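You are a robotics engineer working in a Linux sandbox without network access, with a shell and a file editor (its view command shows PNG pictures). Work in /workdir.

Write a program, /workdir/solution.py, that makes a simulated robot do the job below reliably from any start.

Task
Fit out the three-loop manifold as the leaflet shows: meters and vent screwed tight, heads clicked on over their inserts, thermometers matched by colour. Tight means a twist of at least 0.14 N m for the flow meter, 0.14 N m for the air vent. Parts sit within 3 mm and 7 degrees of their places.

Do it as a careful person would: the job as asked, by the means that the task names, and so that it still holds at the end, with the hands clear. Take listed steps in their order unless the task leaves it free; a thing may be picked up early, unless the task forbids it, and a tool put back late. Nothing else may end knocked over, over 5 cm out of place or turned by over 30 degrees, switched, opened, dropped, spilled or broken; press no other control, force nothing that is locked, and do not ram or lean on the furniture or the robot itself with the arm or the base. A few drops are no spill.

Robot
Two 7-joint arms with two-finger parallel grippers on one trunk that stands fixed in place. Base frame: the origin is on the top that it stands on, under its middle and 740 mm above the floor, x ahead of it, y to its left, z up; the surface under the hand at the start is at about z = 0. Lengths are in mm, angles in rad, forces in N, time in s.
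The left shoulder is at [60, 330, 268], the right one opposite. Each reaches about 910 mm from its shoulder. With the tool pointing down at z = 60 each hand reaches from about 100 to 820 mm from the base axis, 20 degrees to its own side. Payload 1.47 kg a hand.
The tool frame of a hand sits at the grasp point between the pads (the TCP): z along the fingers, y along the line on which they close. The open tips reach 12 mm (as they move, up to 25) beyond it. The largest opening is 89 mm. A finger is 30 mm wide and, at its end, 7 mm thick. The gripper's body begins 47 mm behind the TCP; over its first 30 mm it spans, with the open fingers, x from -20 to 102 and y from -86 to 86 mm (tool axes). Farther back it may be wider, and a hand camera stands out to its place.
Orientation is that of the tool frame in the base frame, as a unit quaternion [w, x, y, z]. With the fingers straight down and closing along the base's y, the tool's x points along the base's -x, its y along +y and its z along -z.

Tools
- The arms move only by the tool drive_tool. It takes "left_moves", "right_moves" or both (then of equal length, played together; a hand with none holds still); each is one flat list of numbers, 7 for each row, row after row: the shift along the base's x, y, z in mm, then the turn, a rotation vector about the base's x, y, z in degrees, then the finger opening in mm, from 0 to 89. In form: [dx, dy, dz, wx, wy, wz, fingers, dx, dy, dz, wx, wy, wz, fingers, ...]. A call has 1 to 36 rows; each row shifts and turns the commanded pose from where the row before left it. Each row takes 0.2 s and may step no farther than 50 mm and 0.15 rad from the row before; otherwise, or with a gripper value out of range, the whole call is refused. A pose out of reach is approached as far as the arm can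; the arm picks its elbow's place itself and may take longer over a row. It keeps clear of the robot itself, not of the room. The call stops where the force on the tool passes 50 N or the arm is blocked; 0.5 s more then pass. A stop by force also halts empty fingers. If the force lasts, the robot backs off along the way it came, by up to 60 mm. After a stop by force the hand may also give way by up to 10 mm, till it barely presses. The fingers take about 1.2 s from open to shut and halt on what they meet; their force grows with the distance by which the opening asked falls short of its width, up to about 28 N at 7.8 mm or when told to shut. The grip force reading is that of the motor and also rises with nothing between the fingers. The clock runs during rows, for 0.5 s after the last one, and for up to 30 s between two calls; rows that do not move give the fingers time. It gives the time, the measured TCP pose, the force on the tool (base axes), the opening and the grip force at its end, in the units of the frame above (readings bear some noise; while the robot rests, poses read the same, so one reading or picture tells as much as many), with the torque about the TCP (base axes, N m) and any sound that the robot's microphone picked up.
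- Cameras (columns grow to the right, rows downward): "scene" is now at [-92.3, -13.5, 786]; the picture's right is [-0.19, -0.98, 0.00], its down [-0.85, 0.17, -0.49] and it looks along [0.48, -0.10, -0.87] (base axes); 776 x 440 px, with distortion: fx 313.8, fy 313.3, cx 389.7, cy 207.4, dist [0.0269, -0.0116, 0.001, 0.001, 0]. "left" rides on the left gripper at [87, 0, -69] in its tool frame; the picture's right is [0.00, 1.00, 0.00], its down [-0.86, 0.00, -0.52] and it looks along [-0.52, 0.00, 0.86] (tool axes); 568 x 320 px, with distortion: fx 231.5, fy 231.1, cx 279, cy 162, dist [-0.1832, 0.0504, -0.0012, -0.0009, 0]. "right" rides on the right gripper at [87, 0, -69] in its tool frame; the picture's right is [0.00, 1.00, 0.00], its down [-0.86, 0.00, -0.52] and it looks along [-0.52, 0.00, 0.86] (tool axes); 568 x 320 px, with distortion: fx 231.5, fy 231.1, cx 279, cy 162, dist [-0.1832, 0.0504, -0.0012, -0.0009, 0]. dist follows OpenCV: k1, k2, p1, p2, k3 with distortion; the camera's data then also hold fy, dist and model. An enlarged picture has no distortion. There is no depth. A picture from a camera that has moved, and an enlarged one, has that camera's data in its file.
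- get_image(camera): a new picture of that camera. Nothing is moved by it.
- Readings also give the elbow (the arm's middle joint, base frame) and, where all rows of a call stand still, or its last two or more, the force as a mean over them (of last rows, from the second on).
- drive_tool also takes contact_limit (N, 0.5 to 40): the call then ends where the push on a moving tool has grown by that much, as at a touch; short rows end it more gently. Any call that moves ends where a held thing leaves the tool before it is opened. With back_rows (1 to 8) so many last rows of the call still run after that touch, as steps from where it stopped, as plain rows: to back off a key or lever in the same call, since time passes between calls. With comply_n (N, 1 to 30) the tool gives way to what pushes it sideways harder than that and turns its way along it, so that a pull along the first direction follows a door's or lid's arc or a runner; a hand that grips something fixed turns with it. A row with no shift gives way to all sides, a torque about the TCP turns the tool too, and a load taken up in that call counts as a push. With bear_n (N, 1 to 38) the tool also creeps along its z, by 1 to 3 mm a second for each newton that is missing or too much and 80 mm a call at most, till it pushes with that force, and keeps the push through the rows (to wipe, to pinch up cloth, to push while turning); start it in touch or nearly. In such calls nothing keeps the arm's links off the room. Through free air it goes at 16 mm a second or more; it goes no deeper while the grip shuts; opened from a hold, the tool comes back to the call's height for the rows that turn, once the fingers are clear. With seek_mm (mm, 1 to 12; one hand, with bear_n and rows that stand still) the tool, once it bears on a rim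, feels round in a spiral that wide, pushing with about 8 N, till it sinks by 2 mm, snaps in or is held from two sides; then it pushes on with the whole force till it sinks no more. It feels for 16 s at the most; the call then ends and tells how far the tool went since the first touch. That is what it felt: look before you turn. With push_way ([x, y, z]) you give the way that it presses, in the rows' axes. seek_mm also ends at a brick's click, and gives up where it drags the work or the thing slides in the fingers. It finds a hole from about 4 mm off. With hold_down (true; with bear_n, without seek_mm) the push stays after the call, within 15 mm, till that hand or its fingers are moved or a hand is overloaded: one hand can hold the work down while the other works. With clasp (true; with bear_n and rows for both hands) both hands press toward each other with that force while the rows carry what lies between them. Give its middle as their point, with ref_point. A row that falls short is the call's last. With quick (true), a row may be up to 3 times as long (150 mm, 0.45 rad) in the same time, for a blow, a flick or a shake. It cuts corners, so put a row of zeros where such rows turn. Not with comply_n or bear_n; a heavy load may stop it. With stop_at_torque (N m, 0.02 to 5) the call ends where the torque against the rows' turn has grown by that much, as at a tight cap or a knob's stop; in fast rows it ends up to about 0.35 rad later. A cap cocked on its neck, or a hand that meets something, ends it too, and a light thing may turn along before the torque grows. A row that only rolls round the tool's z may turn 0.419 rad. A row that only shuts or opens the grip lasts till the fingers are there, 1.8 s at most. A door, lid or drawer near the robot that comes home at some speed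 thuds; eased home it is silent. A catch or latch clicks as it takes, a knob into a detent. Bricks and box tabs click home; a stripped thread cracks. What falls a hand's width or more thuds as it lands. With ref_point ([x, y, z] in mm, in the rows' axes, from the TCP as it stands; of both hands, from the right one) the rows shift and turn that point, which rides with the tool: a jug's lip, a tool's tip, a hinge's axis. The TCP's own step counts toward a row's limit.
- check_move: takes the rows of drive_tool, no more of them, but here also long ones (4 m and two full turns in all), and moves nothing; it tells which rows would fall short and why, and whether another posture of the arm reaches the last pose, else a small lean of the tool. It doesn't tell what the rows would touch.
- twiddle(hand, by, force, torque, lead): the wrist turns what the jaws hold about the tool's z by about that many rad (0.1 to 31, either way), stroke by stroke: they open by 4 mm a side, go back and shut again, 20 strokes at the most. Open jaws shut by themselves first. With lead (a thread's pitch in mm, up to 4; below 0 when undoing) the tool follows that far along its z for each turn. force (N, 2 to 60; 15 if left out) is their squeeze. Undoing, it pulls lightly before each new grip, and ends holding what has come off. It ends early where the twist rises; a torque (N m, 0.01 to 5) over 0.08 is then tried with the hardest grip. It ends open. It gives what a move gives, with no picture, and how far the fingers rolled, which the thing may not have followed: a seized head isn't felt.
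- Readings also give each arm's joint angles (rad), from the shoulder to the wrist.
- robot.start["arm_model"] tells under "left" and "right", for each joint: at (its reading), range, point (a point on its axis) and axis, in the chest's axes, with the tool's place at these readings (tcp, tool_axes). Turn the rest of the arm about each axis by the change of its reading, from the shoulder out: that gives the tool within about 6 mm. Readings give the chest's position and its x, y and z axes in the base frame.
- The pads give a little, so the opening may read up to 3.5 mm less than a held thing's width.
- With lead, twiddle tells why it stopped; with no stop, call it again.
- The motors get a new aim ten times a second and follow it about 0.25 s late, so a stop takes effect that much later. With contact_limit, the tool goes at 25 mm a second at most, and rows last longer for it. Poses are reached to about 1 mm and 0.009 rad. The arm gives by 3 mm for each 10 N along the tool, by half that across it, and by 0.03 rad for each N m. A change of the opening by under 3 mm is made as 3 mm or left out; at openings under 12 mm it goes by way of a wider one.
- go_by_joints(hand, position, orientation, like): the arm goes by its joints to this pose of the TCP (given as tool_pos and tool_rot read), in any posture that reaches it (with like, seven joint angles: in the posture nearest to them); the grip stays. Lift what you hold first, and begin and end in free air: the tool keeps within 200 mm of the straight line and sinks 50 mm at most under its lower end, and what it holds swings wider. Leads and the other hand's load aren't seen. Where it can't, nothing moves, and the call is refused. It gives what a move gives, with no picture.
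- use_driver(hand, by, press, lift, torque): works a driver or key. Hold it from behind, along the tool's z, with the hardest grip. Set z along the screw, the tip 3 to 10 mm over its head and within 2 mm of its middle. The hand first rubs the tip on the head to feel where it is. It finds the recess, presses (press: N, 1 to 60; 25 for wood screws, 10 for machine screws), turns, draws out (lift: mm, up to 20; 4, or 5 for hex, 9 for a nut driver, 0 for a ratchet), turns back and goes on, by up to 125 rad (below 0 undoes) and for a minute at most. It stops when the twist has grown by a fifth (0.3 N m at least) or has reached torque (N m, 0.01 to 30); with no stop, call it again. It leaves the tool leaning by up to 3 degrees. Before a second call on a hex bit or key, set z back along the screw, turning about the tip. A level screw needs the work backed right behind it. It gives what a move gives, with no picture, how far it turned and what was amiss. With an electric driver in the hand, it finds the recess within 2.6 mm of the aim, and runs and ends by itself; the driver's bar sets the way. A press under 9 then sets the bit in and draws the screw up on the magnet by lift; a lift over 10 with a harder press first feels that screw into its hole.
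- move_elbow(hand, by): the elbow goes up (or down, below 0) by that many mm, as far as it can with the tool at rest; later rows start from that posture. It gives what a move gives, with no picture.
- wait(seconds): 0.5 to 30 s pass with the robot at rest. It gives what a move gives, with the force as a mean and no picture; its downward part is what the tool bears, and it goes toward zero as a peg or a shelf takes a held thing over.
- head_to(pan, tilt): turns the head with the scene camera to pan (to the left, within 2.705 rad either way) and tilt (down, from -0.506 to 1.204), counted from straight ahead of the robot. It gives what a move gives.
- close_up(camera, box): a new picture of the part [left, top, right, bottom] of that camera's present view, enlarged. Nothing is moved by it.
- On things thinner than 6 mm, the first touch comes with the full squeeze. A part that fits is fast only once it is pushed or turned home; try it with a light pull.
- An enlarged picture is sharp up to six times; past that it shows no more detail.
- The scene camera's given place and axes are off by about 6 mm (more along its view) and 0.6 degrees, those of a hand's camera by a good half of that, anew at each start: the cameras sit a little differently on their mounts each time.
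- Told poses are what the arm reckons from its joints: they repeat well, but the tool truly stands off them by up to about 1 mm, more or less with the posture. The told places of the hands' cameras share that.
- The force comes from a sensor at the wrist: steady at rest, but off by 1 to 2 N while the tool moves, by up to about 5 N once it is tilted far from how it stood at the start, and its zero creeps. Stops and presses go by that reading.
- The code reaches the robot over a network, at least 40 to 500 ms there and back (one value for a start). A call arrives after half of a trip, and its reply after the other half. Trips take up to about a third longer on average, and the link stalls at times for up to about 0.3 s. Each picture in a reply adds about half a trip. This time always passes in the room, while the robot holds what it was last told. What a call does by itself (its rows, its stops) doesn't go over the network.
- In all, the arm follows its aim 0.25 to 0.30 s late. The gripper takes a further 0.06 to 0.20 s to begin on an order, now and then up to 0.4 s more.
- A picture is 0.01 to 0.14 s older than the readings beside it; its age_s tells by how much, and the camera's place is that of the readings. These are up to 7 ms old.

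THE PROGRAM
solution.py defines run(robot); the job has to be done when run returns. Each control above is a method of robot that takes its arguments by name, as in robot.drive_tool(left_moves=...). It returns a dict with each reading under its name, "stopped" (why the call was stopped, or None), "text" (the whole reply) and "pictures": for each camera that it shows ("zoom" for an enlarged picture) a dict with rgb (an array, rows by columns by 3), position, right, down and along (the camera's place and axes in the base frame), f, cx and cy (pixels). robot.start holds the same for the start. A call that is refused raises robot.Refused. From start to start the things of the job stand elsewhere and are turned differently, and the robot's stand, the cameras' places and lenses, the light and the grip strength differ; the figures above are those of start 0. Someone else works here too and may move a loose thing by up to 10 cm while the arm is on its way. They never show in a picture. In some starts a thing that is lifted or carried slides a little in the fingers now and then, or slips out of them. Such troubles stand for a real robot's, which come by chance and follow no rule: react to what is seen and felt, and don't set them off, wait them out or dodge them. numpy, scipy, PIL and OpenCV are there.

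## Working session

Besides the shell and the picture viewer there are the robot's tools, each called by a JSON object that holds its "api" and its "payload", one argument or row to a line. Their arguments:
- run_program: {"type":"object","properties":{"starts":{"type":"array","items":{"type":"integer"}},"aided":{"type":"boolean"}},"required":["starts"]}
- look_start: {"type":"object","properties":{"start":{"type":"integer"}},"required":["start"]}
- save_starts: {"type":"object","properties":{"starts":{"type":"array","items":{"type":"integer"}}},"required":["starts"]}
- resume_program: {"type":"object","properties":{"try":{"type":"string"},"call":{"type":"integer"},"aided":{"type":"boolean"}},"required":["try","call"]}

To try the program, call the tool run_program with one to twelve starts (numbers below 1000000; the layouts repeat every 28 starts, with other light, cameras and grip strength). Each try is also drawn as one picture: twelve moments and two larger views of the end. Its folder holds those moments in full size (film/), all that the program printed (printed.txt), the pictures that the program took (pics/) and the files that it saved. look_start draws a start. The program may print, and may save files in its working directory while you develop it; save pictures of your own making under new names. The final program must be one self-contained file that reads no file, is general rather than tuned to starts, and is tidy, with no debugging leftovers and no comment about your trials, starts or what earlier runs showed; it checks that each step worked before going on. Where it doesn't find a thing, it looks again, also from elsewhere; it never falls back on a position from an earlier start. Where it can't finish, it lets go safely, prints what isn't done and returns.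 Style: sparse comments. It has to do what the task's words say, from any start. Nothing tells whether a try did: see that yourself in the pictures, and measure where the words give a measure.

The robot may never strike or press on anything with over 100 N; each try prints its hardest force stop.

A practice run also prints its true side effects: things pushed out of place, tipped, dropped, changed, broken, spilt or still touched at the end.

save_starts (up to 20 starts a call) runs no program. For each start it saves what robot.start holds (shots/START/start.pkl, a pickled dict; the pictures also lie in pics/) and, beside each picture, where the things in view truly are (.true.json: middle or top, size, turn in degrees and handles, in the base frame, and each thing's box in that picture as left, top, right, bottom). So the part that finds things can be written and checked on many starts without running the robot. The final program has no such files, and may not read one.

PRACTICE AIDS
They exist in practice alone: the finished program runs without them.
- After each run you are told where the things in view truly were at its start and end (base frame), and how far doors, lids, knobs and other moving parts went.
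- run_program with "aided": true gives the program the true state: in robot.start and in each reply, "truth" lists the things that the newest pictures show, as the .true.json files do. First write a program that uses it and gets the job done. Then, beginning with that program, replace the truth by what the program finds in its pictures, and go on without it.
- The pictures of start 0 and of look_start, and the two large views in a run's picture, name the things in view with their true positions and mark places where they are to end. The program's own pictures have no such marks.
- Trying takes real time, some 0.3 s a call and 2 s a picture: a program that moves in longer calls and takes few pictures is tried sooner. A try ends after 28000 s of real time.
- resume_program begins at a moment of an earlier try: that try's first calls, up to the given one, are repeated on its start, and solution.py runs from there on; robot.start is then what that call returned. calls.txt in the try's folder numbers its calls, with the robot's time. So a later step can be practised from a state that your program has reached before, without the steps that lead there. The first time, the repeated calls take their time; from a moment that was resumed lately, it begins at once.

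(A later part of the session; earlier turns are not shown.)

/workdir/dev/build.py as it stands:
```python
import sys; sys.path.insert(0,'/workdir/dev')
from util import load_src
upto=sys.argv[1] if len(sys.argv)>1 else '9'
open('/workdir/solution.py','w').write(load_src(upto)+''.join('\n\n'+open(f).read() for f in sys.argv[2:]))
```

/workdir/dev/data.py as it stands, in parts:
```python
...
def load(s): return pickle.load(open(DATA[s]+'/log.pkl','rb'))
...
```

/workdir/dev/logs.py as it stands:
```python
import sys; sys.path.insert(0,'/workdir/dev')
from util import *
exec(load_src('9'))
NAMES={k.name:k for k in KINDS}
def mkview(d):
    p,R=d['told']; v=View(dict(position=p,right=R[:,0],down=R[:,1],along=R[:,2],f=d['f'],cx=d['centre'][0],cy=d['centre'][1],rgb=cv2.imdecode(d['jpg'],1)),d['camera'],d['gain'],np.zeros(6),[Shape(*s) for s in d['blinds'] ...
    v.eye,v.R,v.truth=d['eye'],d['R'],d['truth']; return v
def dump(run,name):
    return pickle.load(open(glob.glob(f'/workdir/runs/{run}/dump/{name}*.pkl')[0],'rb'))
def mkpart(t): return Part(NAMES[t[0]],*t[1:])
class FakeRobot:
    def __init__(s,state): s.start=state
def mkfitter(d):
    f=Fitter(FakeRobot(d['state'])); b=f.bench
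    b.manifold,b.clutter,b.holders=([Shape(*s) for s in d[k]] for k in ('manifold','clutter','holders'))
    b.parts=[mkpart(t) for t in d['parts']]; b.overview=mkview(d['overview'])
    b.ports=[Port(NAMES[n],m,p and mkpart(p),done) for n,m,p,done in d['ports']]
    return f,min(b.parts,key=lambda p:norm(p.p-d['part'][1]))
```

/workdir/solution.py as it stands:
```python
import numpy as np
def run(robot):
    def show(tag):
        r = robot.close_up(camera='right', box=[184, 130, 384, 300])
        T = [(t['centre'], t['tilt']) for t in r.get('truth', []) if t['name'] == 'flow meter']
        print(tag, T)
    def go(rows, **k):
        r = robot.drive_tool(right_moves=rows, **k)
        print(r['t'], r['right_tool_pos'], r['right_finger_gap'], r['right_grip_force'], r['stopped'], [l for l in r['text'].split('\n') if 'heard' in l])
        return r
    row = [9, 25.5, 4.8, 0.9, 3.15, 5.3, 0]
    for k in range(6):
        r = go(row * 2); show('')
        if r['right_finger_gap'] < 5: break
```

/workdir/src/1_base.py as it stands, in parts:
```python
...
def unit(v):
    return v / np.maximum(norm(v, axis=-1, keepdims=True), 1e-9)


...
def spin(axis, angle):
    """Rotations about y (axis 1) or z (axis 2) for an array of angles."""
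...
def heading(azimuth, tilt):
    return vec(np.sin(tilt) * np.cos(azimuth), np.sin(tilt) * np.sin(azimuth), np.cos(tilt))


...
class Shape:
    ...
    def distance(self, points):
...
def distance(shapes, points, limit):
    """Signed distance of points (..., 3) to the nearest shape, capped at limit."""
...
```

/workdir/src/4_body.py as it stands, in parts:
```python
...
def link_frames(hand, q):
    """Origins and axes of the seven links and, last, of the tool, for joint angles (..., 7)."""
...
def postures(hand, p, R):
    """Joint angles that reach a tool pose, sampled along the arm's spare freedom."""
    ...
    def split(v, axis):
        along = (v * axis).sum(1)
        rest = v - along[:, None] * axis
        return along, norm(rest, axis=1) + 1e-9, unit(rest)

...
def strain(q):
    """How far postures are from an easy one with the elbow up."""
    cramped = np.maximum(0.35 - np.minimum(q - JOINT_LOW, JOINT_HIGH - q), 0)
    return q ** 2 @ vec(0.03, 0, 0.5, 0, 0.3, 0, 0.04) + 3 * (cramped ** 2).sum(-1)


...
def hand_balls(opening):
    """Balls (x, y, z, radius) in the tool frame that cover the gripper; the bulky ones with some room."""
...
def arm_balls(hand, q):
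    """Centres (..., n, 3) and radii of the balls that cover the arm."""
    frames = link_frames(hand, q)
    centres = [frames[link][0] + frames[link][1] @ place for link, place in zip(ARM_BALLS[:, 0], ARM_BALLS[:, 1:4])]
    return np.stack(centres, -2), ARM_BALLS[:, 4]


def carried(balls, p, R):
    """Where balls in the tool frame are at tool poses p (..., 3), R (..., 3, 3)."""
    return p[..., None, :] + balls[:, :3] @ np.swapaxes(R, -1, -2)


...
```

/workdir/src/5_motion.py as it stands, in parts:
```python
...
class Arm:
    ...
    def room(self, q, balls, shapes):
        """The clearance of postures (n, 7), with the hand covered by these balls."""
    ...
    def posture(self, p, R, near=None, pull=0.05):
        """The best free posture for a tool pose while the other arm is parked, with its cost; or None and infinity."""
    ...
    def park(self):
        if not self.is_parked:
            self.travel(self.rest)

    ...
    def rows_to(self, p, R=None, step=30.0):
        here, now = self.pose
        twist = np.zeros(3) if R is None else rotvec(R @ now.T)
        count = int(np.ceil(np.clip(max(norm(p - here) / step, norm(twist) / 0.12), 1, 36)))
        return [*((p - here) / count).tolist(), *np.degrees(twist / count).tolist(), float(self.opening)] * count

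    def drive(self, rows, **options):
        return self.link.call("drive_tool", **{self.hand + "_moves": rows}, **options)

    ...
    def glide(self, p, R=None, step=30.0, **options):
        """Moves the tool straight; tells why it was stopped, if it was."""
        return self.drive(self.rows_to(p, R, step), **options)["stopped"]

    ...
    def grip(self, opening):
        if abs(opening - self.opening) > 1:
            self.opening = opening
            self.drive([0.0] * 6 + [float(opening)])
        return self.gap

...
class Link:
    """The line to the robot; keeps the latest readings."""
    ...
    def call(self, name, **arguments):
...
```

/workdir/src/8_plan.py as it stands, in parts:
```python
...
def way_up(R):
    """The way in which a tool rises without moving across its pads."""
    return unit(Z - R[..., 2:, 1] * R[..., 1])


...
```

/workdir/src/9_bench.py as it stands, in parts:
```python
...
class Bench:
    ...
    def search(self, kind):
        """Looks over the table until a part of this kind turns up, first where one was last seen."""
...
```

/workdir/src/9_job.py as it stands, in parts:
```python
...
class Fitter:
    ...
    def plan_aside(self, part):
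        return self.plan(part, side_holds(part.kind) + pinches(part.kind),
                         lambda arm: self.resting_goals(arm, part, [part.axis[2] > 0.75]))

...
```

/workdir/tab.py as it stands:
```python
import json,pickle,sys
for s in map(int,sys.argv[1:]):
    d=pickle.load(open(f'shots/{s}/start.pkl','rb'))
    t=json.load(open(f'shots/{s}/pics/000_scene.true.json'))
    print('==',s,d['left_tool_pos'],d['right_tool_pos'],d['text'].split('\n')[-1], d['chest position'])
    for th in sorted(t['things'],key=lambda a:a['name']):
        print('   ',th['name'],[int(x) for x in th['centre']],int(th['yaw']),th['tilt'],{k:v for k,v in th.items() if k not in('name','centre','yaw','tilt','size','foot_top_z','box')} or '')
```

```bash
cd /workdir && sed -n 88,124p runs/025_start8/log.txt | grep -v "TRAVEL" | cut -c1-330; python3 tab.py 8 9 | cut -c1-900; cat dev/evalplan.py | head -50
```

```text
 281.8 #131     drive r [0.0, 0.0, 68.4, 0.0, 0.0, 0.0]  -> [335.5, -130.0, 190.8] gap 41.6 F [-0.4, 0.0, -0.3] 
 282.6 #132     drive r [0.8, 0.6, -0.1, -0.2, -0.2, 0.0] {'contact_limit': 4} -> [337.0, -128.9, 190.6] gap 41.6 F [-0.4, 0.0, -0.1] 
 284.2 #133     drive r [0.0, 0.0, 0.0, 0.0, 0.0, 0.0]  -> [336.9, -128.9, 190.5] gap 0.0 F [-0.4, 0.0, -0.2] 
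 288.1 #134     drive r [-0.6, -0.5, -25.8, 0.0, 0.0, 0.0] {'contact_limit': 2.5} -> [337.1, -129.1, 170.4] gap 0.0 F [-0.7, -0.1, 0.7] ['stopped in row 16 (right hand): the force on the tool changed by as much as was asked; the commanded pose now ']
 288.1 #134   = feel -0.3
 289.5 #135     drive r [0.0, -0.1, 20.5, 0.0, 0.0, 0.0] {'contact_limit': 15} -> [336.8, -128.9, 190.9] gap 0.0 F [-0.4, 0.0, -0.2] 
 289.5 #135 FETCH flow meter 0
 293.8 #138     drive r [0.0, 0.0, 0.0, 0.0, 0.0, 0.0]  -> [232.4, -385.5, 194.9] gap 88.8 F [-0.2, 0.0, -0.2] 
 296.6 #142 HOLDER [25.0, 115.0, 12.0] 0.50 [201.8, -447.4, 12.0] 78 err [-1.2, 0.6, 0.0] Ttilt 0
 296.6 #142 FIND 2 [151.0, -391.0, 13.0] 0.4s find_142_6
 296.6 #142        flow meter [212.0, -410.0, 13.0] tilt 100 sc 0.68 n2 rest1 err [-0.7, 0.2, -0.1] Ttilt 100
 296.6 #142        flow meter [152.0, -391.0, 13.0] tilt 100 sc 0.69 n2 rest1 err [-0.0, 0.4, -0.1] Ttilt 100
 296.6 #142 PLAN flow meter 1236 cost inf 0.0s plan_142_7
 296.6 #142 PLAN flow meter 1592 cost 8.7 1.1s plan_142_8
 296.6 #142 TAKE flow meter [152.0, -391.0, 13.0] tilt 100 sc 0.69 n2 rest1 err [-0.0, 0.4, -0.1] Ttilt 100 arm right cost 8.7 w 28 firm True open 33.0 at [168.7, -381.4, 38.0] tilt 38 set [100.0, -102.8, 36.4] tilt 45
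 296.6 #142 HOVER right [169.0, -381.0, 38.0] tilt 38
 301.5 #145   check right hand would fall short: row 1, 2, 3 (row 1: the arm would meet the robot's body; short by 18.0 mm and 0.0 rad; another posture of the arm reaches the last pose)
 301.5 #145 !! hover the right arm cannot come down at [ 169. -381.   38.]
 301.5 #145 !! take the right arm cannot come down at [ 169. -381.   38.]
 301.5 #145 !! fetch the right arm cannot come down at [ 169. -381.   38.]
 301.5 #145 RECOVER 
 301.5 #145 FETCH flow meter 1
 307.2 #151 HOLDER [25.0, 115.0, 12.0] 0.63 [201.8, -447.3, 12.0] 78 err [-1.2, 0.7, 0.0] Ttilt 0
 307.2 #151 FIND 2 [212.0, -410.0, 13.0] 0.4s find_151_9
 307.2 #151        flow meter [212.0, -410.0, 13.0] tilt 100 sc 0.72 n2 rest1 err [-0.7, 0.3, -0.2] Ttilt 100
 307.2 #151        flow meter [152.0, -390.0, 13.0] tilt 100 sc 0.74 n2 rest1 err [-0.1, 0.5, -0.2] Ttilt 100
 307.2 #151 PLAN flow meter 1236 cost inf 0.0s plan_151_10
 307.2 #151 PLAN flow meter 1592 cost inf 1.0s plan_151_11
 307.2 #151 UNBLOCK 
 307.2 #151 !! unblock it cannot be gripped
 307.2 #151 !! fetch it cannot be gripped
 307.2 #151 RECOVER 
== 8 [462.5, -22.5, 340.0] [68.8, -730.8, 326.0] head pan, tilt: [-0.492, 1.103] [0.1, 0.2, 267.9]
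    actuator head [391, -572, 20] -62 90 
    actuator head [320, -643, 20] -2 90 
    actuator head [122, -645, 20] -168 90 
    air vent [360, -404, 16] -81 89 
    blue thermometer [240, 230, 22] -90 0 
    flow meter [167, -568, 14] 67 90 
    flow meter [152, -391, 13] -94 100 
    flow meter [213, -410, 13] -162 100 
    manifold leaflet [626, -84, 133] -94 0 
    meter holder [203, -448, 12] -102 0 
    red thermometer [446, 248, 18] 169 0 
    valve holder [290, 200, 12] -90 0 
    valve insert [172, 203, 15] -62 0 
    valve insert [285, 104, 11] 180 90 
    valve insert [367, 116, 15] -145 0 
== 9 [456.2, -78.3, 287.9] [68.2, -730.8, 388.8] head pan, tilt: [-0.4, 1.093] [-0.2, -0.1, 268.1]
    actuator head [382, -563, 27] -122 0 
    actuator head [284, -630, 20] 154 90 
    actuator head [161, -572, 20] 62 90 
    air vent [285, -273, 30] 143 84 
    blue thermometer [247, 198, 20] 88 90 
    flow meter [208, -420, 14] 146 90 
    flow meter [293, -438, 13] -93 100 
    flow meter [338, -495, 45] -90 0 
    manifold leaflet [600, -202, 133] -93 0 
    red thermometer [425, 265, 18] -138 0 
    valve holder [359, 136, 12] -96 0 
    valve insert [155, 151, 15] -95 0 
    valve insert [359, 48, 12] -34 80 
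    valve insert [488, 92, 15] 69 157 
exec(open('/workdir/dev/data.py').read())
L=pickle.load(open('dev/labels.pkl','rb')); dice=np.random.default_rng(0)
class Fake:
    def __init__(s):
        s.state={}
        for h in HANDS:
            sd=1 if h=='left' else -1
            q=postures(h,SHOULDERS[h]+vec(-20,sd*400,90),spin(2,-sd*np.pi/2)@DOWN); q=q[strain(q).argmin()]
            s.state[h+'_joint angles']=q; s.state[h+'_finger_gap']=60
def spots(a,sh,P):
    g=grid(np.arange(100,480,25),np.arange(-720,721,25),[20]); room=distance(sh+TRUNK,g,110); r=norm((g-a.shoulder)[:,:2],axis=1)
    c=0.002*norm(g-P.middle,axis=1)+0.02*(110-room)+0.008*np.maximum(abs(r-380)-70,0); c[room<60]=np.inf; out=[]
    for k in np.argsort(c):
        if np.isfinite(c[k]) and len(out)<3 and all(norm(g[k]-o)>70 for o in out): out.append(g[k])
    return out
for s in [int(a) for a in sys.argv[1:]] or DATA:
    D=load(s); man,clut=fixed_shapes(D); H=[Shape(*h) for h in L[s]['holders']]
    parts=[Part(NAMES[n],p,a) for n,p,a,*_ in L[s]['parts']]
    for P,r in zip(parts,L[s]['parts']): P.p=P.p+Z*(r[4][2]-P.middle[2])
    fitted=[]; link=Fake(); ob=lambda: man+clut+H+[x for P in parts+fitted for x in P.shapes]
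    arms={h:Arm(link,h,ob) for h in HANDS}; arms['left'].other=arms['right']; arms['right'].other=arms['left']
    out=[];tm=0
    for kind,mouth in PORTS:
        m=D['p']+D['R']@mouth; t0=time.time(); res=None
        for P in [P for P in parts if P.kind is kind][:1]:
            sh=man+clut+H+[x for Q in parts+fitted if Q is not P for x in Q.shapes]; opts=[]
            for a in arms.values():
                if norm(a.shoulder-P.middle)<800: pl=Planner(a,sh,port_goals(m-kind.entry*Z)); g=pl.grasp(P,side_holds(kind),dice); opts.append((g[0],'',a,pl,g))
            if min(o[0] for o in opts)>3.5:
                for a in arms.values():
                    if norm(a.shoulder-P.middle)<800: pl=Planner(a,sh,table_goals(kind,spots(a,sh,P),P.axis[2]>.75,a.shoulder)); g=pl.grasp(P,side_holds(kind)+pinches(kind),dice); opts.append((g[0]+2.5,'RELOC',a,pl,g))
            _,tag,a,pl,g=min(opts,key=lambda o:o[0]); tm=max(tm,time.time()-t0)
            if not g[1]: out.append(f"\n   NONE {kind.name} {P.middle.round()}")
            elif tag or g[0]>3.5:
                al=np.degrees(np.arccos(-g[1].R[2,2])); skew=np.degrees(np.arcsin(abs(g[1].R[2,1])))
                out.append(f"\n   {tag} {kind.name.split()[-1][:4]}:{a.hand[0]} c{g[0]:.1f} a{al:.0f} skew{skew:.0f} s{pl.info[0]:.1f} w{g[1].width:.0f} slope{pl.info[2]:.0f} at {P.middle.round()} tilt {np.degrees(np.arccos(P.axis[2])):.0f} out {way_out(sh,P,g[2].p,g[2].R,g[1].width)[:2]}")
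            parts.remove(P)
        fitted.append(Part(kind,m-kind.seat*Z,Z))
    print(s,round(tm,1),''.join(out),flush=True)
```

```bash
cd /workdir && cat > /tmp/t.py <<'E'
exec(open('/workdir/dev/logs.py').read())
ims=[]
for run,pat in (('025_start8',[100,115]),('025_start9',[225,270])):
    L=open(f'/workdir/runs/{run}/log.txt').read().split('\n')
    import re
    for n in pat:
        name=next(re.search(r'find_\d+_\d+',l)[0] for l in L[n-5:] if 'FIND 2' in l)
        d=dump(run,name)
        ims+= [cv2.resize(mkview(v).raw,(568,320)) for v in d['views']]
cv2.imwrite('/tmp/m.png',np.vstack([np.hstack(ims[i:i+2]) for i in (0,2,4,6)])[...,::-1])
E
python3 /tmp/t.py && echo ok
```

```text
ok
```

View /tmp/m.png

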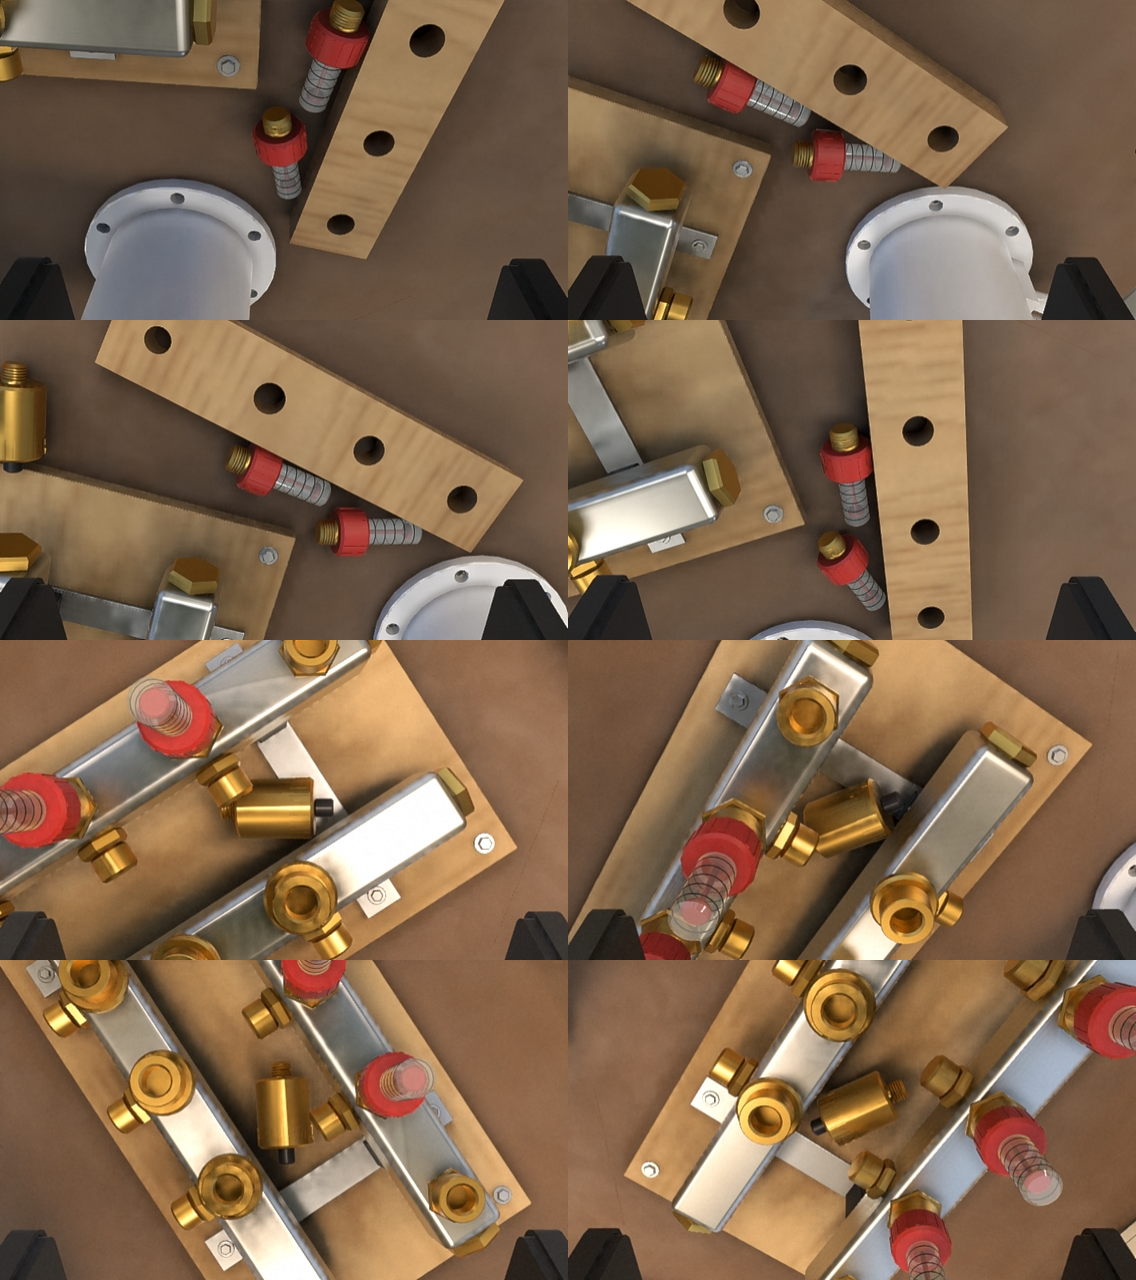

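```bash
cd /workdir && sed -n 236,277p runs/025_start9/log.txt | grep -v "TRAVEL" | cut -c1-300
```

```text
 641.5 #265 FIND 2 [287.0, -275.0, 16.0] 0.3s find_265_21
 641.5 #265        air vent [287.0, -273.0, 28.0] tilt 89 sc 0.53 n2 rest1 err [1.5, -0.0, -2.0] Ttilt 84
 641.5 #265 PLAN air vent 1558 cost inf 0.7s plan_265_22
 641.5 #265 PLAN air vent 2014 cost 3.4 3.6s 
 641.5 #265 TAKE air vent [287.0, -273.0, 28.0] tilt 89 sc 0.53 n2 rest1 err [1.5, -0.0, -2.0] Ttilt 84 arm left cost 3.4 w 52 firm False open 61.0 at [290.7, -272.0, 50.2] tilt 1 set [352.9, 377.8, 38.3] tilt 0
 641.5 #265 HOVER left [291.0, -272.0, 50.0] tilt 1
 670.4 #278     drive l [0.0, 0.0, 0.0, 0.0, 0.0, 0.0]  -> [290.1, -271.0, 106.9] gap 60.8 F [-0.2, -0.7, -0.2] 
 670.4 #279 LAST air vent [285.0, -273.0, 28.0] tilt 89 sc 0.43 n0 rest1 err [-0.3, -0.4, -2.0] Ttilt 84 shift [-1.9, -0.3, 0.0] last_279_23
 671.4 #280     drive l [0.5, -0.3, 1.0, -0.1, 0.2, -0.4]  -> [291.2, -270.9, 107.7] gap 60.8 F [-0.1, -0.9, -0.1] 
 676.0 #281     drive l [-0.5, -1.1, -57.5, 0.0, 0.0, 0.0] {'contact_limit': 4} -> [290.6, -273.2, 49.7] gap 60.8 F [-0.3, -0.9, -0.1] 
 677.7 #282     drive l [0.0, 0.0, 0.0, 0.0, 0.0, 0.0]  -> [290.7, -273.2, 50.2] gap 50.9 F [-0.3, -0.2, 2.2] 
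 680.1 #283     drive l [0.0, 21.0, 3.0, 0.0, 0.0, 0.0] {'contact_limit': 6} -> [290.5, -252.3, 52.2] gap 50.9 F [0.0, -0.9, -1.3] 
 682.0 #284     drive l [-0.1, 0.6, 54.3, 0.0, 0.0, 0.0] {'contact_limit': 15} -> [290.5, -248.9, 66.6] gap 50.9 F [-0.1, -0.8, -3.3] ['stopped in row 4 (left hand): the force on the tool changed by as much as was asked; the commanded pose now li']
 682.0 #284 !! take the left hand was stopped on its way up
 682.0 #284 !! fetch the left hand was stopped on its way up
 682.0 #284 RECOVER 
 682.0 #284 PUT_DOWN 
 683.4 #285     drive l [0.0, -0.0, 39.9, 0.0, 0.0, 0.0] {'contact_limit': 15} -> [290.7, -246.2, 69.7] gap 50.9 F [-1.0, 3.1, -1.9] ['stopped in row 2 (left hand): the force on the tool changed by as much as was asked; the commanded pose now li']
 683.4 #285 !! put_down the left hand was stopped on its way up
 683.4 #285 PUT_DOWN 
 684.7 #286     drive l [0.1, -0.5, 36.8, 0.0, 0.0, 0.0] {'contact_limit': 15} -> [290.7, -246.2, 69.7] gap 50.9 F [-1.2, 4.4, -2.9] ['stopped in row 2 (left hand): the force on the tool changed by as much as was asked; the commanded pose now li']
 684.7 #286 !! put_down the left hand was stopped on its way up
 684.7 #286 PUT_DOWN 
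 686.0 #287     drive l [0.0, -0.3, 36.8, 0.0, 0.0, 0.0] {'contact_limit': 15} -> [290.7, -246.2, 69.8] gap 50.9 F [-1.2, 5.4, -3.7] ['stopped in row 2 (left hand): the force on the tool changed by as much as was asked; the commanded pose now li']
 686.0 #287 !! put_down the left hand was stopped on its way up
 687.0 #288     drive l [0.0, 0.0, -69.8, 0.0, 0.0, 0.0] {'contact_limit': 3} -> [290.6, -246.3, 69.8] gap 50.9 F [-1.4, 5.7, -3.7] ['stopped in row 2 (left hand): the force on the tool changed by as much as was asked; the commanded pose now li']
 687.0 #288 LET_GO foot [302.7, -221.6, 47.7]
 688.6 #289     drive l [0.0, 0.0, 0.0, 0.0, 0.0, 0.0]  -> [290.7, -246.9, 70.4] gap 60.0 F [0.2, -0.8, -0.2] 
 690.8 #290     drive l [0.0, -0.4, 36.1, 0.0, 0.0, 0.0] {'contact_limit': 15} -> [290.7, -248.5, 105.5] gap 60.0 F [-0.2, -1.0, -0.1] 
 690.8 #290 FETCH air vent 1
 713.6 #302 FIND 2 [286.0, -247.0, 45.0] 0.2s find_302_24
 713.6 #302        air vent [290.0, -244.0, 28.0] tilt 89 sc 0.54 n2 rest1 err [0.9, -1.4, -0.0] Ttilt 90
 713.6 #302 PLAN air vent 1558 cost inf 0.8s plan_302_25
 713.6 #302 PLAN air vent 2014 cost inf 3.9s plan_302_26
 713.6 #302 UNBLOCK 
 713.6 #302 !! unblock it cannot be gripped
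```

```bash
cd /workdir && grep -h "  check " runs/02[0-5]_start*/log.txt | sed 's/^ *[0-9.]* #[0-9]* *//' | cut -c1-200 | sort | uniq -c | sort -rn | head -20; sed -n 104,106p runs/025_start8/log.txt | cut -c1-250; grep -n -B3 -A1 "cannot come down" runs/025_start23/log.txt | head -8 | cut -c1-250
cat > /tmp/t.py <<'E'
exec(open('/workdir/dev/logs.py').read())
for run,name in (('025_start8','plan_142_8'),):
    f,part=mkfitter(dump(run,name)); g=f.plan_aside(part); st=g.stand; arm=g.arm
    print(g.cost,st.p,st.R.round(2),st.q.round(2),st.rise)
    for h in (0,20,40,60,st.rise):
        p=st.p+h*way_up(st.R); q,_=arm.posture(p,st.R,near=st.q,pull=2.0)
        balls=hand_balls(g.opening); c=carried(balls,p,st.R); d=distance(TRUNK,c,200)-balls[:,3]; k=d.argmin()
        C,r=arm_balls(arm.hand,q); da=distance(TRUNK,C,200)-r
        up=norm(c[:,None]-C[None,:3],axis=-1)-balls[:,3:]-r[:3]
        print(h,q.round(2),'hand',d[k].round(),balls[k].round(),c[k].round(),'arm',da[3:].round(),'upper',up.min().round(), balls[up.min(1).argmin()])
E
python3 /tmp/t.py
```

```text
      5 check right hand would fall short: row 1, 2, 3 (row 1: the arm would meet the robot's body; short by 17.0 mm and 0.0 rad; another posture of the arm reaches the last pose)
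      4 check left hand would fall short: row 20 (row 20: the arm would meet the other arm; short by 12.0 mm and 0.035 rad; no clear posture reaches the last pose from here)
      2 check right hand would fall short: row 20 (row 20: the arm would meet the other arm; short by 20.0 mm and 0.035 rad; no clear posture reaches the last pose from here; it does with the tool turned by [
      2 check right hand would fall short: row 1, 2, 3 (row 1: the arm would meet the robot's body; short by 18.0 mm and 0.0 rad; another posture of the arm reaches the last pose)
      2 check left hand would fall short: row 36 (row 36: the arm would meet the other arm; short by 12.0 mm and 0.035 rad; no clear posture reaches the last pose from here)
      2 check left hand would fall short: row 20 (row 20: the arm would meet the other arm; short by 13.0 mm and 0.035 rad; no clear posture reaches the last pose from here)
      2 check left hand would fall short: row 2, 3, 4, 5, 6, 7, 8, 9, 10, 11, 12 (row 2: the arm would meet the other arm; short by 26.0 mm and 0.0 rad; no clear posture reaches the last pose from here; it do
      2 check left hand would fall short: row 2, 3, 4, 5, 6, 7, 8, 9, 10 (row 2: the arm would meet the other arm; short by 2.0 mm and 0.052 rad; no clear posture reaches the last pose from here; it does with
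      2 check left hand would fall short: row 19 (row 19: the arm would meet the other arm; short by 35.0 mm and 0.0 rad; no clear posture reaches the last pose from here; it does with the tool turned by [-0.
      2 check left hand would fall short: row 16, 17, 18 (row 16: the arm would meet the other arm; short by 6.0 mm and 0.017 rad; no clear posture reaches the last pose from here; it does with the tool turne
      2 check left hand would fall short: row 16, 17 (row 16: the arm would meet the other arm; short by 17.0 mm and 0.052 rad; no clear posture reaches the last pose from here; it does with the tool turned b
      2 check left hand would fall short: row 15 (row 15: the arm would meet the other arm; short by 23.0 mm and 0.0 rad; no clear posture reaches the last pose from here; it does with the tool turned by [-0.
      2 check left hand would fall short: row 13 (row 13: the arm would meet the other arm; short by 24.0 mm and 0.0 rad; no clear posture reaches the last pose from here; it does with the tool turned by [-0.
      2 check left hand would fall short: row 1, 2, 3, 4, 5, 6, 7, 8, 9, 10 (row 1: the arm would meet the other arm; short by 15.0 mm and 0.0 rad; no clear posture reaches the last pose from here; it does wi
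      1 check right hand would fall short: row 36 (row 36: the arm would meet the other arm; short by 8.0 mm and 0.017 rad; no clear posture reaches the last pose from here; it does with the tool turned by [0
      1 check right hand would fall short: row 36 (row 36: the arm would meet the other arm; short by 5.0 mm and 0.0 rad; no clear posture reaches the last pose from here; it does with the tool turned by [0.1
      1 check right hand would fall short: row 36 (row 36: the arm would meet the other arm; short by 4.0 mm and 0.0 rad; no clear posture reaches the last pose from here; it does with the tool turned by [0.1
      1 check right hand would fall short: row 34 (row 34: the arm would meet the other arm; short by 22.0 mm and 0.035 rad; no clear posture reaches the last pose from here; it does with the tool turned by [
      1 check right hand would fall short: row 34 (row 34: the arm would meet the other arm; short by 13.0 mm and 0.017 rad; no clear posture reaches the last pose from here; it does with the tool turned by [
      1 check right hand would fall short: row 22 (row 22: the arm would meet the other arm; short by 9.0 mm and 0.0 rad; no clear posture reaches the last pose from here; it does with the tool turned by [0.1
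 296.6 #142 TAKE flow meter [152.0, -391.0, 13.0] tilt 100 sc 0.69 n2 rest1 err [-0.0, 0.4, -0.1] Ttilt 100 arm right cost 8.7 w 28 firm True open 33.0 at [168.7, -381.4, 38.0] tilt 38 set [100.0, -102.8, 36.4] tilt 45
 296.6 #142 HOVER right [169.0, -381.0, 38.0] tilt 38
 301.5 #144     TRAVEL  r [165.0, -361.0, 116.0] dev 0.19 dt 4.9
49- 142.5 #88 HOVER right [139.0, -240.0, 35.0] tilt 37
50- 149.7 #91     TRAVEL  r [139.0, -240.0, 114.0] dev 0.03 dt 7.2
51- 149.7 #92   check right hand would fall short: row 1, 2, 3 (row 1: the arm would meet the robot's body; short by 7.0 mm and 0.0 rad; no clear posture reaches the last pose from here; it does with the tool turned by [-0.035, 0.209, -0.157] rad abo
52: 149.7 #92 !! hover the right arm cannot come down at [ 139. -240.   35.]
53: 149.7 #92 !! take the right arm cannot come down at [ 139. -240.   35.]
54: 149.7 #92 !! fetch the right arm cannot come down at [ 139. -240.   35.]
55- 149.7 #92 RECOVER 
8.66134557814679 [ 168.70865765 -381.40738008   37.98368236] [[ 0.83  0.14 -0.53]
 [-0.02 -0.96 -0.29]
 [-0.55  0.26 -0.79]] [ 0.01 -0.25  0.02  3.   -0.32  1.02  0.22] 81.07138650606822
0 [ 0.01 -0.25  0.02  3.   -0.32  1.02  0.22] hand 19.0 [-15. -23.  24.   0.] [ 140. -366.   21.] arm [127.  86.  37.  12.  29. 105.  84.] upper 172.0 [ -42.    0. -100.   25.]
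20 [ 0.01 -0.36  0.07  2.99 -0.26  1.12  0.19] hand 17.0 [-15. -23.  24.   0.] [ 139. -361.   41.] arm [130.  95.  43.  12.  27. 105.  83.] upper 159.0 [ -42.    0. -100.   25.]
40 [ 0.08 -0.44  0.03  2.98 -0.24  1.23  0.19] hand 14.0 [-15. -23.  24.   0.] [ 139. -356.   60.] arm [130. 104.  52.  17.  27. 105.  83.] upper 146.0 [ -42.    0. -100.   25.]
60 [ 0.12 -0.52  0.01  2.96 -0.22  1.33  0.19] hand 12.0 [-15. -23.  24.   0.] [ 138. -351.   79.] arm [130. 111.  62.  25.  29. 105.  83.] upper 134.0 [ -42.    0. -100.   25.]
81.07138650606822 [ 0.09 -0.59  0.08  2.94 -0.17  1.42  0.15] hand 10.0 [-15. -23.  24.   0.] [ 137. -346.  100.] arm [130. 118.  73.  35.  34. 105.  82.] upper 123.0 [ -42.    0. -100.   25.]
```

```bash
cd /workdir && cat > dev/selfcol.py <<'E'
import pickle
def run(robot):
    link = Link(robot); rng = np.random.default_rng(int(abs(robot.start['left_tool_pos'][2]) * 10))
    obs = lambda: [box((120, 800), (-800, 400), (0, 150)), box((430, 800), (-520, 400), (0, 265))]
    arms = [Arm(link, h, obs) for h in HANDS]; arms[0].other, arms[1].other = arms[::-1]
    for a in arms * 2:
        with suppress(Trouble): a.park()
    a = arms[0]; out = []
    a.grip(35)
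    while link.state['t'] < 900:
        az = rad(rng.uniform(80, 100)); z = rng.choice([35, 35, 70, 110]); tilt = rad(rng.uniform(0, 62)); side = rad(rng.uniform(-70, 70))
        R = spin(2, az + side) @ spin(1, tilt) @ DOWN @ spin(2, rng.uniform(0, 2 * np.pi))
        at = lambda r, z: a.shoulder * (1, 1, 0) + r * heading(az, np.pi / 2) + z * Z
        r0 = 260 - 110 * np.sin(tilt) * np.cos(side)
        qs = postures('left', at(r0, z), R)
        if not len(qs): continue
        cost = strain(qs) + rng.uniform(0, 1.0, len(qs)); q = qs[cost.argmin()]
        if cost.min() > 2.5 or a.room(q[None], hand_balls(35), obs())[0] < 2: continue
        x, y, zz, w = Rotation.from_matrix(R).as_quat().tolist()
        try:
            r = link.call('go_by_joints', hand='left', position=at(r0, z).tolist(), orientation=[w, x, y, zz], like=q.tolist())
            q0 = a.joints
            rows = a.rows_to(at(70, z), step=8)
            text = link.call('check_move', left_moves=rows)['text']
            import re
            m = re.search(r'short: row (\d+)', text)
            n = int(m[1]) + 1 if m else 99
            r = a.drive(rows[:7 * n])
            out.append(dict(q0=q0, like=q, q=a.joints, pose=a.pose, text=text, stopped=r['stopped'], R=R, z=z, F=a.force))
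            pickle.dump(out, open('log.pkl', 'wb'))
            a.glide(at(r0 + 30, z + 30), R)
        except Trouble as e:
            out.append(dict(like=q, refused=str(e))); link.call('wait', seconds=1)
            with suppress(Trouble): a.park()
    print(len(out))
E
python3 dev/build.py 9 dev/selfcol.py && echo built
```

```text
built
```

{"api": "run_program", "payload": {
  "starts": [3,5,6,4,8],
  "aided": true
}}

```text
start 3: the program ran to its end; ended at 901 s after 356 calls; force stops 0; side effects: none; picture: runs/030_start3/film.png
truly, at the start (base frame, mm): valve insert middle [67.0, 96.0, 12.0], turned -33.0 degrees; valve insert middle [178.0, 77.0, 27.0], turned -95.0 degrees; valve insert middle [305.0, 42.0, 15.0], turned -59.0 degrees; blue thermometer middle [311.0, 230.0, 18.0], turned 151.0 degrees; red thermometer middle [305.0, 162.0, 20.0], turned 86.0 degrees; actuator head middle [364.0, -688.0, 20.0], turned 85.0 degrees; flow meter middle [132.0, -529.0, 13.0], turned 126.0 degrees; actuator head middle [188.0, -632.0, 20.0], turned 175.0 degrees; flow meter middle [226.0, -501.0, 14.0], turned 82.0 degrees; actuator head middle [289.0, -661.0, 20.0], turned 70.0 degrees; flow meter middle [323.0, -589.0, 14.0], turned 85.0 degrees; air vent middle [337.0, -489.0, 16.0], turned -173.0 degrees; manifold leaflet middle [500.0, -147.0, 133.0], turned -86.0 degrees; meter holder middle [260.0, -545.0, 12.0], turned -90.0 degrees; valve holder middle [181.0, 113.0, 12.0], turned -95.0 degrees
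truly, at the end (base frame, mm): valve insert middle [67.0, 96.0, 12.0], turned -33.0 degrees; valve insert middle [178.0, 77.0, 27.0], turned -95.0 degrees; valve insert middle [305.0, 42.0, 15.0], turned -59.0 degrees; blue thermometer middle [311.0, 230.0, 18.0], turned 151.0 degrees; red thermometer middle [305.0, 162.0, 20.0], turned 86.0 degrees; actuator head middle [364.0, -688.0, 20.0], turned 85.0 degrees; flow meter middle [132.0, -529.0, 13.0], turned 126.0 degrees; actuator head middle [188.0, -632.0, 20.0], turned 175.0 degrees; flow meter middle [226.0, -501.0, 14.0], turned 82.0 degrees; actuator head middle [289.0, -661.0, 20.0], turned 70.0 degrees; flow meter middle [323.0, -589.0, 14.0], turned 85.0 degrees; air vent middle [337.0, -489.0, 16.0], turned -173.0 degrees
87

start 5: the program ran to its end; ended at 905 s after 362 calls; force stops 0; side effects: none; picture: runs/030_start5/film.png
truly, at the start (base frame, mm): valve insert middle [173.0, 73.0, 15.0], turned 113.0 degrees; valve insert middle [265.0, 62.0, 15.0], turned -110.0 degrees; valve insert middle [324.0, 31.0, 15.0], turned 74.0 degrees; blue thermometer middle [102.0, 31.0, 18.0], turned -9.0 degrees; red thermometer middle [238.0, 231.0, 18.0], turned -20.0 degrees; actuator head middle [297.0, -755.0, 20.0], turned 68.0 degrees; flow meter middle [71.0, -507.0, 14.0], turned 173.0 degrees; actuator head middle [213.0, -730.0, 20.0], turned 142.0 degrees; flow meter middle [197.0, -441.0, 14.0], turned -96.0 degrees; actuator head middle [111.0, -652.0, 20.0], turned -3.0 degrees; flow meter middle [270.0, -628.0, 14.0], turned -86.0 degrees; air vent middle [316.0, -689.0, 16.0], turned 38.0 degrees; manifold leaflet middle [498.0, -109.0, 133.0], turned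 -81.0 degrees; staple carton middle [520.0, 250.0, 35.0], turned -78.0 degrees; meter holder middle [270.0, -491.0, 12.0], turned -97.0 degrees; valve holder middle [240.0, 150.0, 12.0], turned -90.0 degrees
truly, at the end (base frame, mm): valve insert middle [173.0, 73.0, 15.0], turned 113.0 degrees; valve insert middle [265.0, 62.0, 15.0], turned -110.0 degrees; valve insert middle [324.0, 31.0, 15.0], turned 74.0 degrees; blue thermometer middle [102.0, 31.0, 18.0], turned -9.0 degrees; red thermometer middle [238.0, 231.0, 18.0], turned -20.0 degrees; actuator head middle [297.0, -755.0, 20.0], turned 68.0 degrees; flow meter middle [71.0, -507.0, 14.0], turned 173.0 degrees; actuator head middle [213.0, -730.0, 20.0], turned 142.0 degrees; flow meter middle [197.0, -441.0, 14.0], turned -96.0 degrees; actuator head middle [111.0, -652.0, 20.0], turned -3.0 degrees; flow meter middle [270.0, -628.0, 14.0], turned -86.0 degrees; air vent middle [316.0, -689.0, 16.0], turned 38.0 degrees
88

start 6: the program ran to its end; ended at 903 s after 380 calls; force stops 0; side effects: none; picture: runs/030_start6/film.png
truly, at the start (base frame, mm): valve insert middle [122.0, 150.0, 15.0], turned -89.0 degrees; valve insert middle [208.0, 8.0, 15.0], turned 83.0 degrees; valve insert middle [345.0, 109.0, 15.0], turned -84.0 degrees; blue thermometer middle [190.0, 180.0, 22.0], turned -90.0 degrees; red thermometer middle [270.0, 180.0, 22.0], turned -90.0 degrees; actuator head middle [367.0, -657.0, 20.0], turned 88.0 degrees; flow meter middle [116.0, -476.0, 14.0], turned 0.0 degrees; actuator head middle [274.0, -668.0, 27.0], turned -72.0 degrees; flow meter middle [241.0, -489.0, 14.0], turned -98.0 degrees; actuator head middle [65.0, -640.0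, 20.0], turned -149.0 degrees; flow meter middle [285.0, -483.0, 14.0], turned -178.0 degrees; air vent middle [358.0, -502.0, 16.0], turned 95.0 degrees; meter holder middle [260.0, -545.0, 12.0], turned -90.0 degrees; manifold leaflet middle [530.0, -205.0, 133.0], turned -109.0 degrees; valve holder middle [240.0, 150.0, 12.0], turned -90.0 degrees
truly, at the end (base frame, mm): valve insert middle [122.0, 150.0, 15.0], turned -89.0 degrees; valve insert middle [208.0, 8.0, 15.0], turned 83.0 degrees; valve insert middle [345.0, 109.0, 15.0], turned -84.0 degrees; blue thermometer middle [190.0, 180.0, 22.0], turned -90.0 degrees; red thermometer middle [270.0, 180.0, 22.0], turned -90.0 degrees; actuator head middle [367.0, -657.0, 20.0], turned 88.0 degrees; flow meter middle [116.0, -476.0, 14.0], turned 0.0 degrees; actuator head middle [274.0, -668.0, 27.0], turned -72.0 degrees; flow meter middle [241.0, -489.0, 14.0], turned -98.0 degrees; actuator head middle [65.0, -640.0, 20.0], turned -149.0 degrees; flow meter middle [285.0, -483.0, 14.0], turned -178.0 degrees; air vent middle [358.0, -502.0, 16.0], turned 95.0 degrees; meter holder middle [260.0, -545.0, 12.0], turned -90.0 degrees
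93

start 4: the program ran to its end; ended at 904 s after 404 calls; force stops 1, the hardest at 58 N; side effects: none; picture: runs/030_start4/film.png
truly, at the start (base frame, mm): valve insert middle [201.0, 109.0, 15.0], turned 114.0 degrees; valve insert middle [275.0, 76.0, 15.0], turned 158.0 degrees; valve insert middle [331.0, 113.0, 15.0], turned -123.0 degrees; blue thermometer middle [163.0, 170.0, 18.0], turned 116.0 degrees; red thermometer middle [328.0, 246.0, 22.0], turned -94.0 degrees; actuator head middle [364.0, -649.0, 20.0], turned 158.0 degrees; flow meter middle [205.0, -545.0, 14.0], turned -93.0 degrees; actuator head middle [335.0, -563.0, 27.0], turned -88.0 degrees; flow meter middle [265.0, -415.0, 14.0], turned -17.0 degrees; actuator head middle [122.0, -523.0, 20.0], turned -13.0 degrees; flow meter middle [328.0, -451.0, 14.0], turned -104.0 degrees; air vent middle [396.0, -424.0, 16.0], turned 88.0 degrees; manifold leaflet middle [543.0, -95.0, 133.0], turned -101.0 degrees
truly, at the end (base frame, mm): valve insert middle [201.0, 109.0, 15.0], turned 114.0 degrees; valve insert middle [275.0, 76.0, 15.0], turned 158.0 degrees; valve insert middle [331.0, 113.0, 15.0], turned -123.0 degrees; blue thermometer middle [163.0, 170.0, 18.0], turned 116.0 degrees; red thermometer middle [328.0, 246.0, 22.0], turned -94.0 degrees; actuator head middle [364.0, -649.0, 20.0], turned 158.0 degrees; flow meter middle [205.0, -545.0, 14.0], turned -93.0 degrees; actuator head middle [335.0, -563.0, 27.0], turned -88.0 degrees; flow meter middle [265.0, -415.0, 14.0], turned -17.0 degrees; actuator head middle [122.0, -523.0, 20.0], turned -13.0 degrees; flow meter middle [328.0, -451.0, 14.0], turned -104.0 degrees; air vent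 middle [396.0, -424.0, 16.0], turned 88.0 degrees
99

start 8: the program ran to its end; ended at 904 s after 408 calls; force stops 2, the hardest at 77 N; side effects: none; picture: runs/030_start8/film.png
truly, at the start (base frame, mm): valve insert middle [172.0, 203.0, 15.0], turned -62.0 degrees; valve insert middle [285.0, 104.0, 11.0], turned 180.0 degrees; valve insert middle [367.0, 116.0, 15.0], turned -145.0 degrees; blue thermometer middle [240.0, 230.0, 22.0], turned -90.0 degrees; red thermometer middle [446.0, 248.0, 18.0], turned 169.0 degrees; actuator head middle [391.0, -572.0, 20.0], turned -62.0 degrees; flow meter middle [167.0, -568.0, 14.0], turned 67.0 degrees; actuator head middle [320.0, -643.0, 20.0], turned -2.0 degrees; flow meter middle [152.0, -391.0, 13.0], turned -94.0 degrees; actuator head middle [122.0, -645.0, 20.0], turned -168.0 degrees; flow meter middle [213.0, -410.0, 13.0], turned -162.0 degrees; air vent middle [360.0, -404.0, 16.0], turned -81.0 degrees; manifold leaflet middle [626.0, -84.0, 133.0], turned -94.0 degrees; valve holder middle [290.0, 200.0, 12.0], turned -90.0 degrees; meter holder middle [203.0, -448.0, 12.0], turned -102.0 degrees
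truly, at the end (base frame, mm): valve insert middle [172.0, 203.0, 15.0], turned -62.0 degrees; valve insert middle [285.0, 104.0, 11.0], turned 180.0 degrees; valve insert middle [367.0, 116.0, 15.0], turned -145.0 degrees; blue thermometer middle [240.0, 230.0, 22.0], turned -90.0 degrees; red thermometer middle [446.0, 248.0, 18.0], turned 169.0 degrees; actuator head middle [391.0, -572.0, 20.0], turned -62.0 degrees; flow meter middle [167.0, -568.0, 14.0], turned 67.0 degrees; actuator head middle [320.0, -643.0, 20.0], turned -2.0 degrees; flow meter middle [152.0, -391.0, 13.0], turned -94.0 degrees; actuator head middle [122.0, -645.0, 20.0], turned -168.0 degrees; flow meter middle [213.0, -410.0, 13.0], turned -162.0 degrees; air vent middle [360.0, -404.0, 16.0], turned -81.0 degrees
100
```

```bash
cd /workdir && cat > /tmp/t.py <<'E'
exec(open('/workdir/dev/logs.py').read())
import re,collections
D=[d for f in glob.glob('/workdir/runs/030_*/log.pkl') for d in pickle.load(open(f,'rb'))]
print(len(D),sum('refused' in d for d in D))
D=[d for d in D if 'q' in d]
print(collections.Counter((re.search(r'\(row \d+: ([^;]*)',d['text']) or [0,d['text'][:40]])[1] for d in D))
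print(collections.Counter((d['stopped'] or '')[16:70] for d in D))
rows=[]
S=SHOULDERS['left']
for d in D:
    if "robot's body" not in d['text']: continue
    q=d['q']; p,R=link_frames('left',q)[7]; fr=link_frames('left',q)
    ax=lambda x: norm((x-S)[...,:2],axis=-1)
    tip=p+R[:,2]*25
    rows.append([ax(p),p[2],np.degrees(np.arccos(-R[2,2])),q[3],q[1],ax(fr[5][0]),fr[5][0][2],norm(fr[5][0]-S),ax(fr[6][0]),fr[6][0][2],np.degrees(np.arctan2(R[:2,0]@unit((p-S)[:2])[::-1]*0+np.cross(unit((p-S)*(1,1,0)),R[:,0])[2],R[:2,0]@unit((p-S)[:2]))),np.abs(d['q0']-d['like']).max()])
rows=np.array(rows); np.set_printoptions(suppress=True,linewidth=200)
print('rTCP z tilt q4 q2 rW zW dW r6 z6 camaz dev'); print(rows[np.argsort(rows[:,2])][::9].round(2))
E
python3 /tmp/t.py
```

```text
467 1
Counter({"the arm would meet the robot's body": 410, 'joint 2, 4 at its end (1 is at the shoulder)': 26, 'joint 4, 7 at its end (1 is at the shoulder)': 15, 'joint 4 at its end (1 is at the shoulder)': 15})
Counter({'': 464, '8 (left hand): the arm was blocked (arm near the robot': 1, ' (left hand): the force on the tool passed its limit a': 1})
rTCP z tilt q4 q2 rW zW dW r6 z6 camaz dev
[[ 131.97  109.42    0.76    3.16   -1.96   99.23  356.35  132.86  133.6   259.2   -96.27    0.01]
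 [ 130.06  109.54    2.35    3.16   -1.84   98.97  357.51  133.44  135.78  259.21  -69.99    0.05]
 [ 118.39  109.91    3.96    3.16   -1.9    97.22  358.56  132.86  128.17  259.36   65.84    0.01]
 [ 155.73   35.03    6.18    3.16   -1.14  132.71  286.76  134.03  171.86  183.96  -67.93    0.01]
 [ 115.14  109.33    7.91    3.16   -1.59   95.41  361.3   133.44  135.28  257.7   124.9     0.02]
 [ 150.44   34.37    9.01    3.16   -1.06  131.04  289.95  132.86  169.32  182.32 -156.79    0.04]
 [ 161.37   69.81    9.28    3.16   -0.89  120.75  324.81  133.44  178.96  217.64  162.32    0.02]
 [ 150.7    35.08   10.48    3.16   -1.35  133.03  278.53  133.44  167.17  182.38 -120.86    0.1 ]
 [ 156.76   35.15   11.53    3.16   -1.14  132.5   291.73  134.61  169.89  181.93  -64.31    0.05]
 [ 128.27   34.73   12.23    3.16   -1.51  132.66  282.48  133.44  156.45  181.13   60.88    0.01]
 [ 131.42   35.02   13.21    3.16   -1.29  131.81  292.29  134.03  158.55  180.86  -87.81    0.07]
 [ 126.95   34.82   14.15    3.16   -1.46  132.91  279.9   133.44  156.23  180.08 -134.69    0.04]
 [ 135.5    34.86   15.28    3.16   -1.47  133.27  274.75  133.44  159.09  179.37   46.13    0.08]
 [ 119.63   35.24   16.24    3.16   -1.52  133.62  278.47  134.03  152.48  179.06   -2.74    0.08]
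 [ 114.99   34.49   17.12    3.16   -0.94  131.18  289.06  132.86  159.02  177.65  -72.24    0.04]
 [ 133.58   34.7    18.15    3.16   -1.13  131.11  292.85  133.44  157.99  177.05  -82.3     0.05]
 [ 146.57   34.74   18.78    3.15   -0.81  137.07  279.2   137.52  176.81  176.56 -151.62    0.02]
 [ 111.79   69.56   19.48    3.16   -0.87  120.09  327.51  134.03  159.11  210.78  116.33    0.07]
 [  99.98   70.05   20.4     3.16   -1.02  120.86  324.56  133.44  151.05  210.46  125.98    0.02]
 [ 126.15   69.73   20.78    3.16   -0.95  119.97  326.44  133.44  158.18  209.78   94.6     0.01]
 [ 104.17  110.11   21.73    3.08   -0.97  121.3   367.13  156.65  157.01  249.26  -69.19    0.05]
 [  99.04  109.79   23.12    3.07   -0.95  127.13  366.45  160.79  157.72  247.56  -26.63    0.02]
 [  96.05   35.05   23.82    3.16   -1.14  133.1   277.54  133.44  146.68  172.08  -42.61    0.04]
 [ 133.11   34.92   25.43    3.     -0.97  180.24  275.72  180.41  190.35  170.2  -174.78    0.01]
 [  99.26  110.03   26.94    3.04   -0.86  140.19  363.1   169.4   164.43  243.58  -28.41    0.04]
 [  98.65   69.69   28.38    3.16   -0.83  122.05  321.96  133.44  147.71  201.49   11.03    0.02]
 [ 111.1    70.2    30.76    3.08   -0.62  149.36  318.09  157.54  171.54  198.93  111.84    0.11]
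 [ 108.63   69.52   31.87    3.07   -0.61  151.42  318.47  159.61  169.21  196.74  107.44    0.13]
 [  98.58  109.65   34.19    3.02   -0.74  150.48  354.48  173.56  164.93  233.56  -42.16    0.  ]
 [ 107.47   34.43   35.2     2.92    0.8   204.73  273.44  204.8   191.99  156.84 -165.71    0.02]
 [ 102.63   70.06   38.07    2.94   -0.36  194.44  311.08  199.15  194.59  187.99  -88.1     0.06]
 [  99.08   34.72   39.57    2.98   -0.33  188.07  273.14  188.14  182.13  150.18  123.79    0.01]
 [  99.25  110.08   41.24    2.9    -0.54  196.73  342.72  210.45  191.48  222.72   27.58    0.06]
 [ 113.01  109.53   42.86    2.96   -0.62  179.61  334.2   191.42  181.41  219.33 -101.9     0.08]
 [  99.11   69.54   43.56    2.9    -0.26  207.05  300.27  209.55  197.    178.1   151.1     0.02]
 [  98.21  109.74   45.11    2.89   -0.51  204.38  333.42  214.6   192.65  215.46  -45.77    0.04]
 [ 100.67   70.23   46.72    2.88   -0.36  213.55  294.5   215.19  193.5   172.92    5.67    0.01]
 [ 103.12   34.7    47.94    2.93   -0.07  201.78  256.09  202.13  186.24  135.04  105.87    0.06]
 [ 101.53  109.89   49.21    2.77   -0.51  243.54  325.55  250.25  214.4   207.76  -54.62    0.01]
 [ 101.03  109.72   50.64    2.77   -0.41  243.35  323.8   249.67  213.14  204.72  -70.88    0.06]
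 [ 100.59  109.78   52.19    2.85   -0.35  220.87  317.89  226.44  197.82  201.61 -102.41    0.38]
 [ 103.8    34.81   54.24    2.86    0.08  222.34  240.16  224.07  194.86  122.35  102.43    0.02]
 [ 101.26  109.76   55.24    2.74   -0.16  255.38  312.91  259.29  219.66  195.17   83.21    0.02]
 [  99.31  109.71   58.11    2.7    -0.08  267.55  304.5   270.03  225.63  188.85   58.09    0.03]
 [ 103.5    69.53   59.96    2.78    0.04  245.38  258.55  245.57  205.33  144.51    0.07    0.06]
 [ 103.09   34.86   60.72    2.61    0.76  290.55  212.41  295.82  231.95  108.13 -174.31    0.02]]
```

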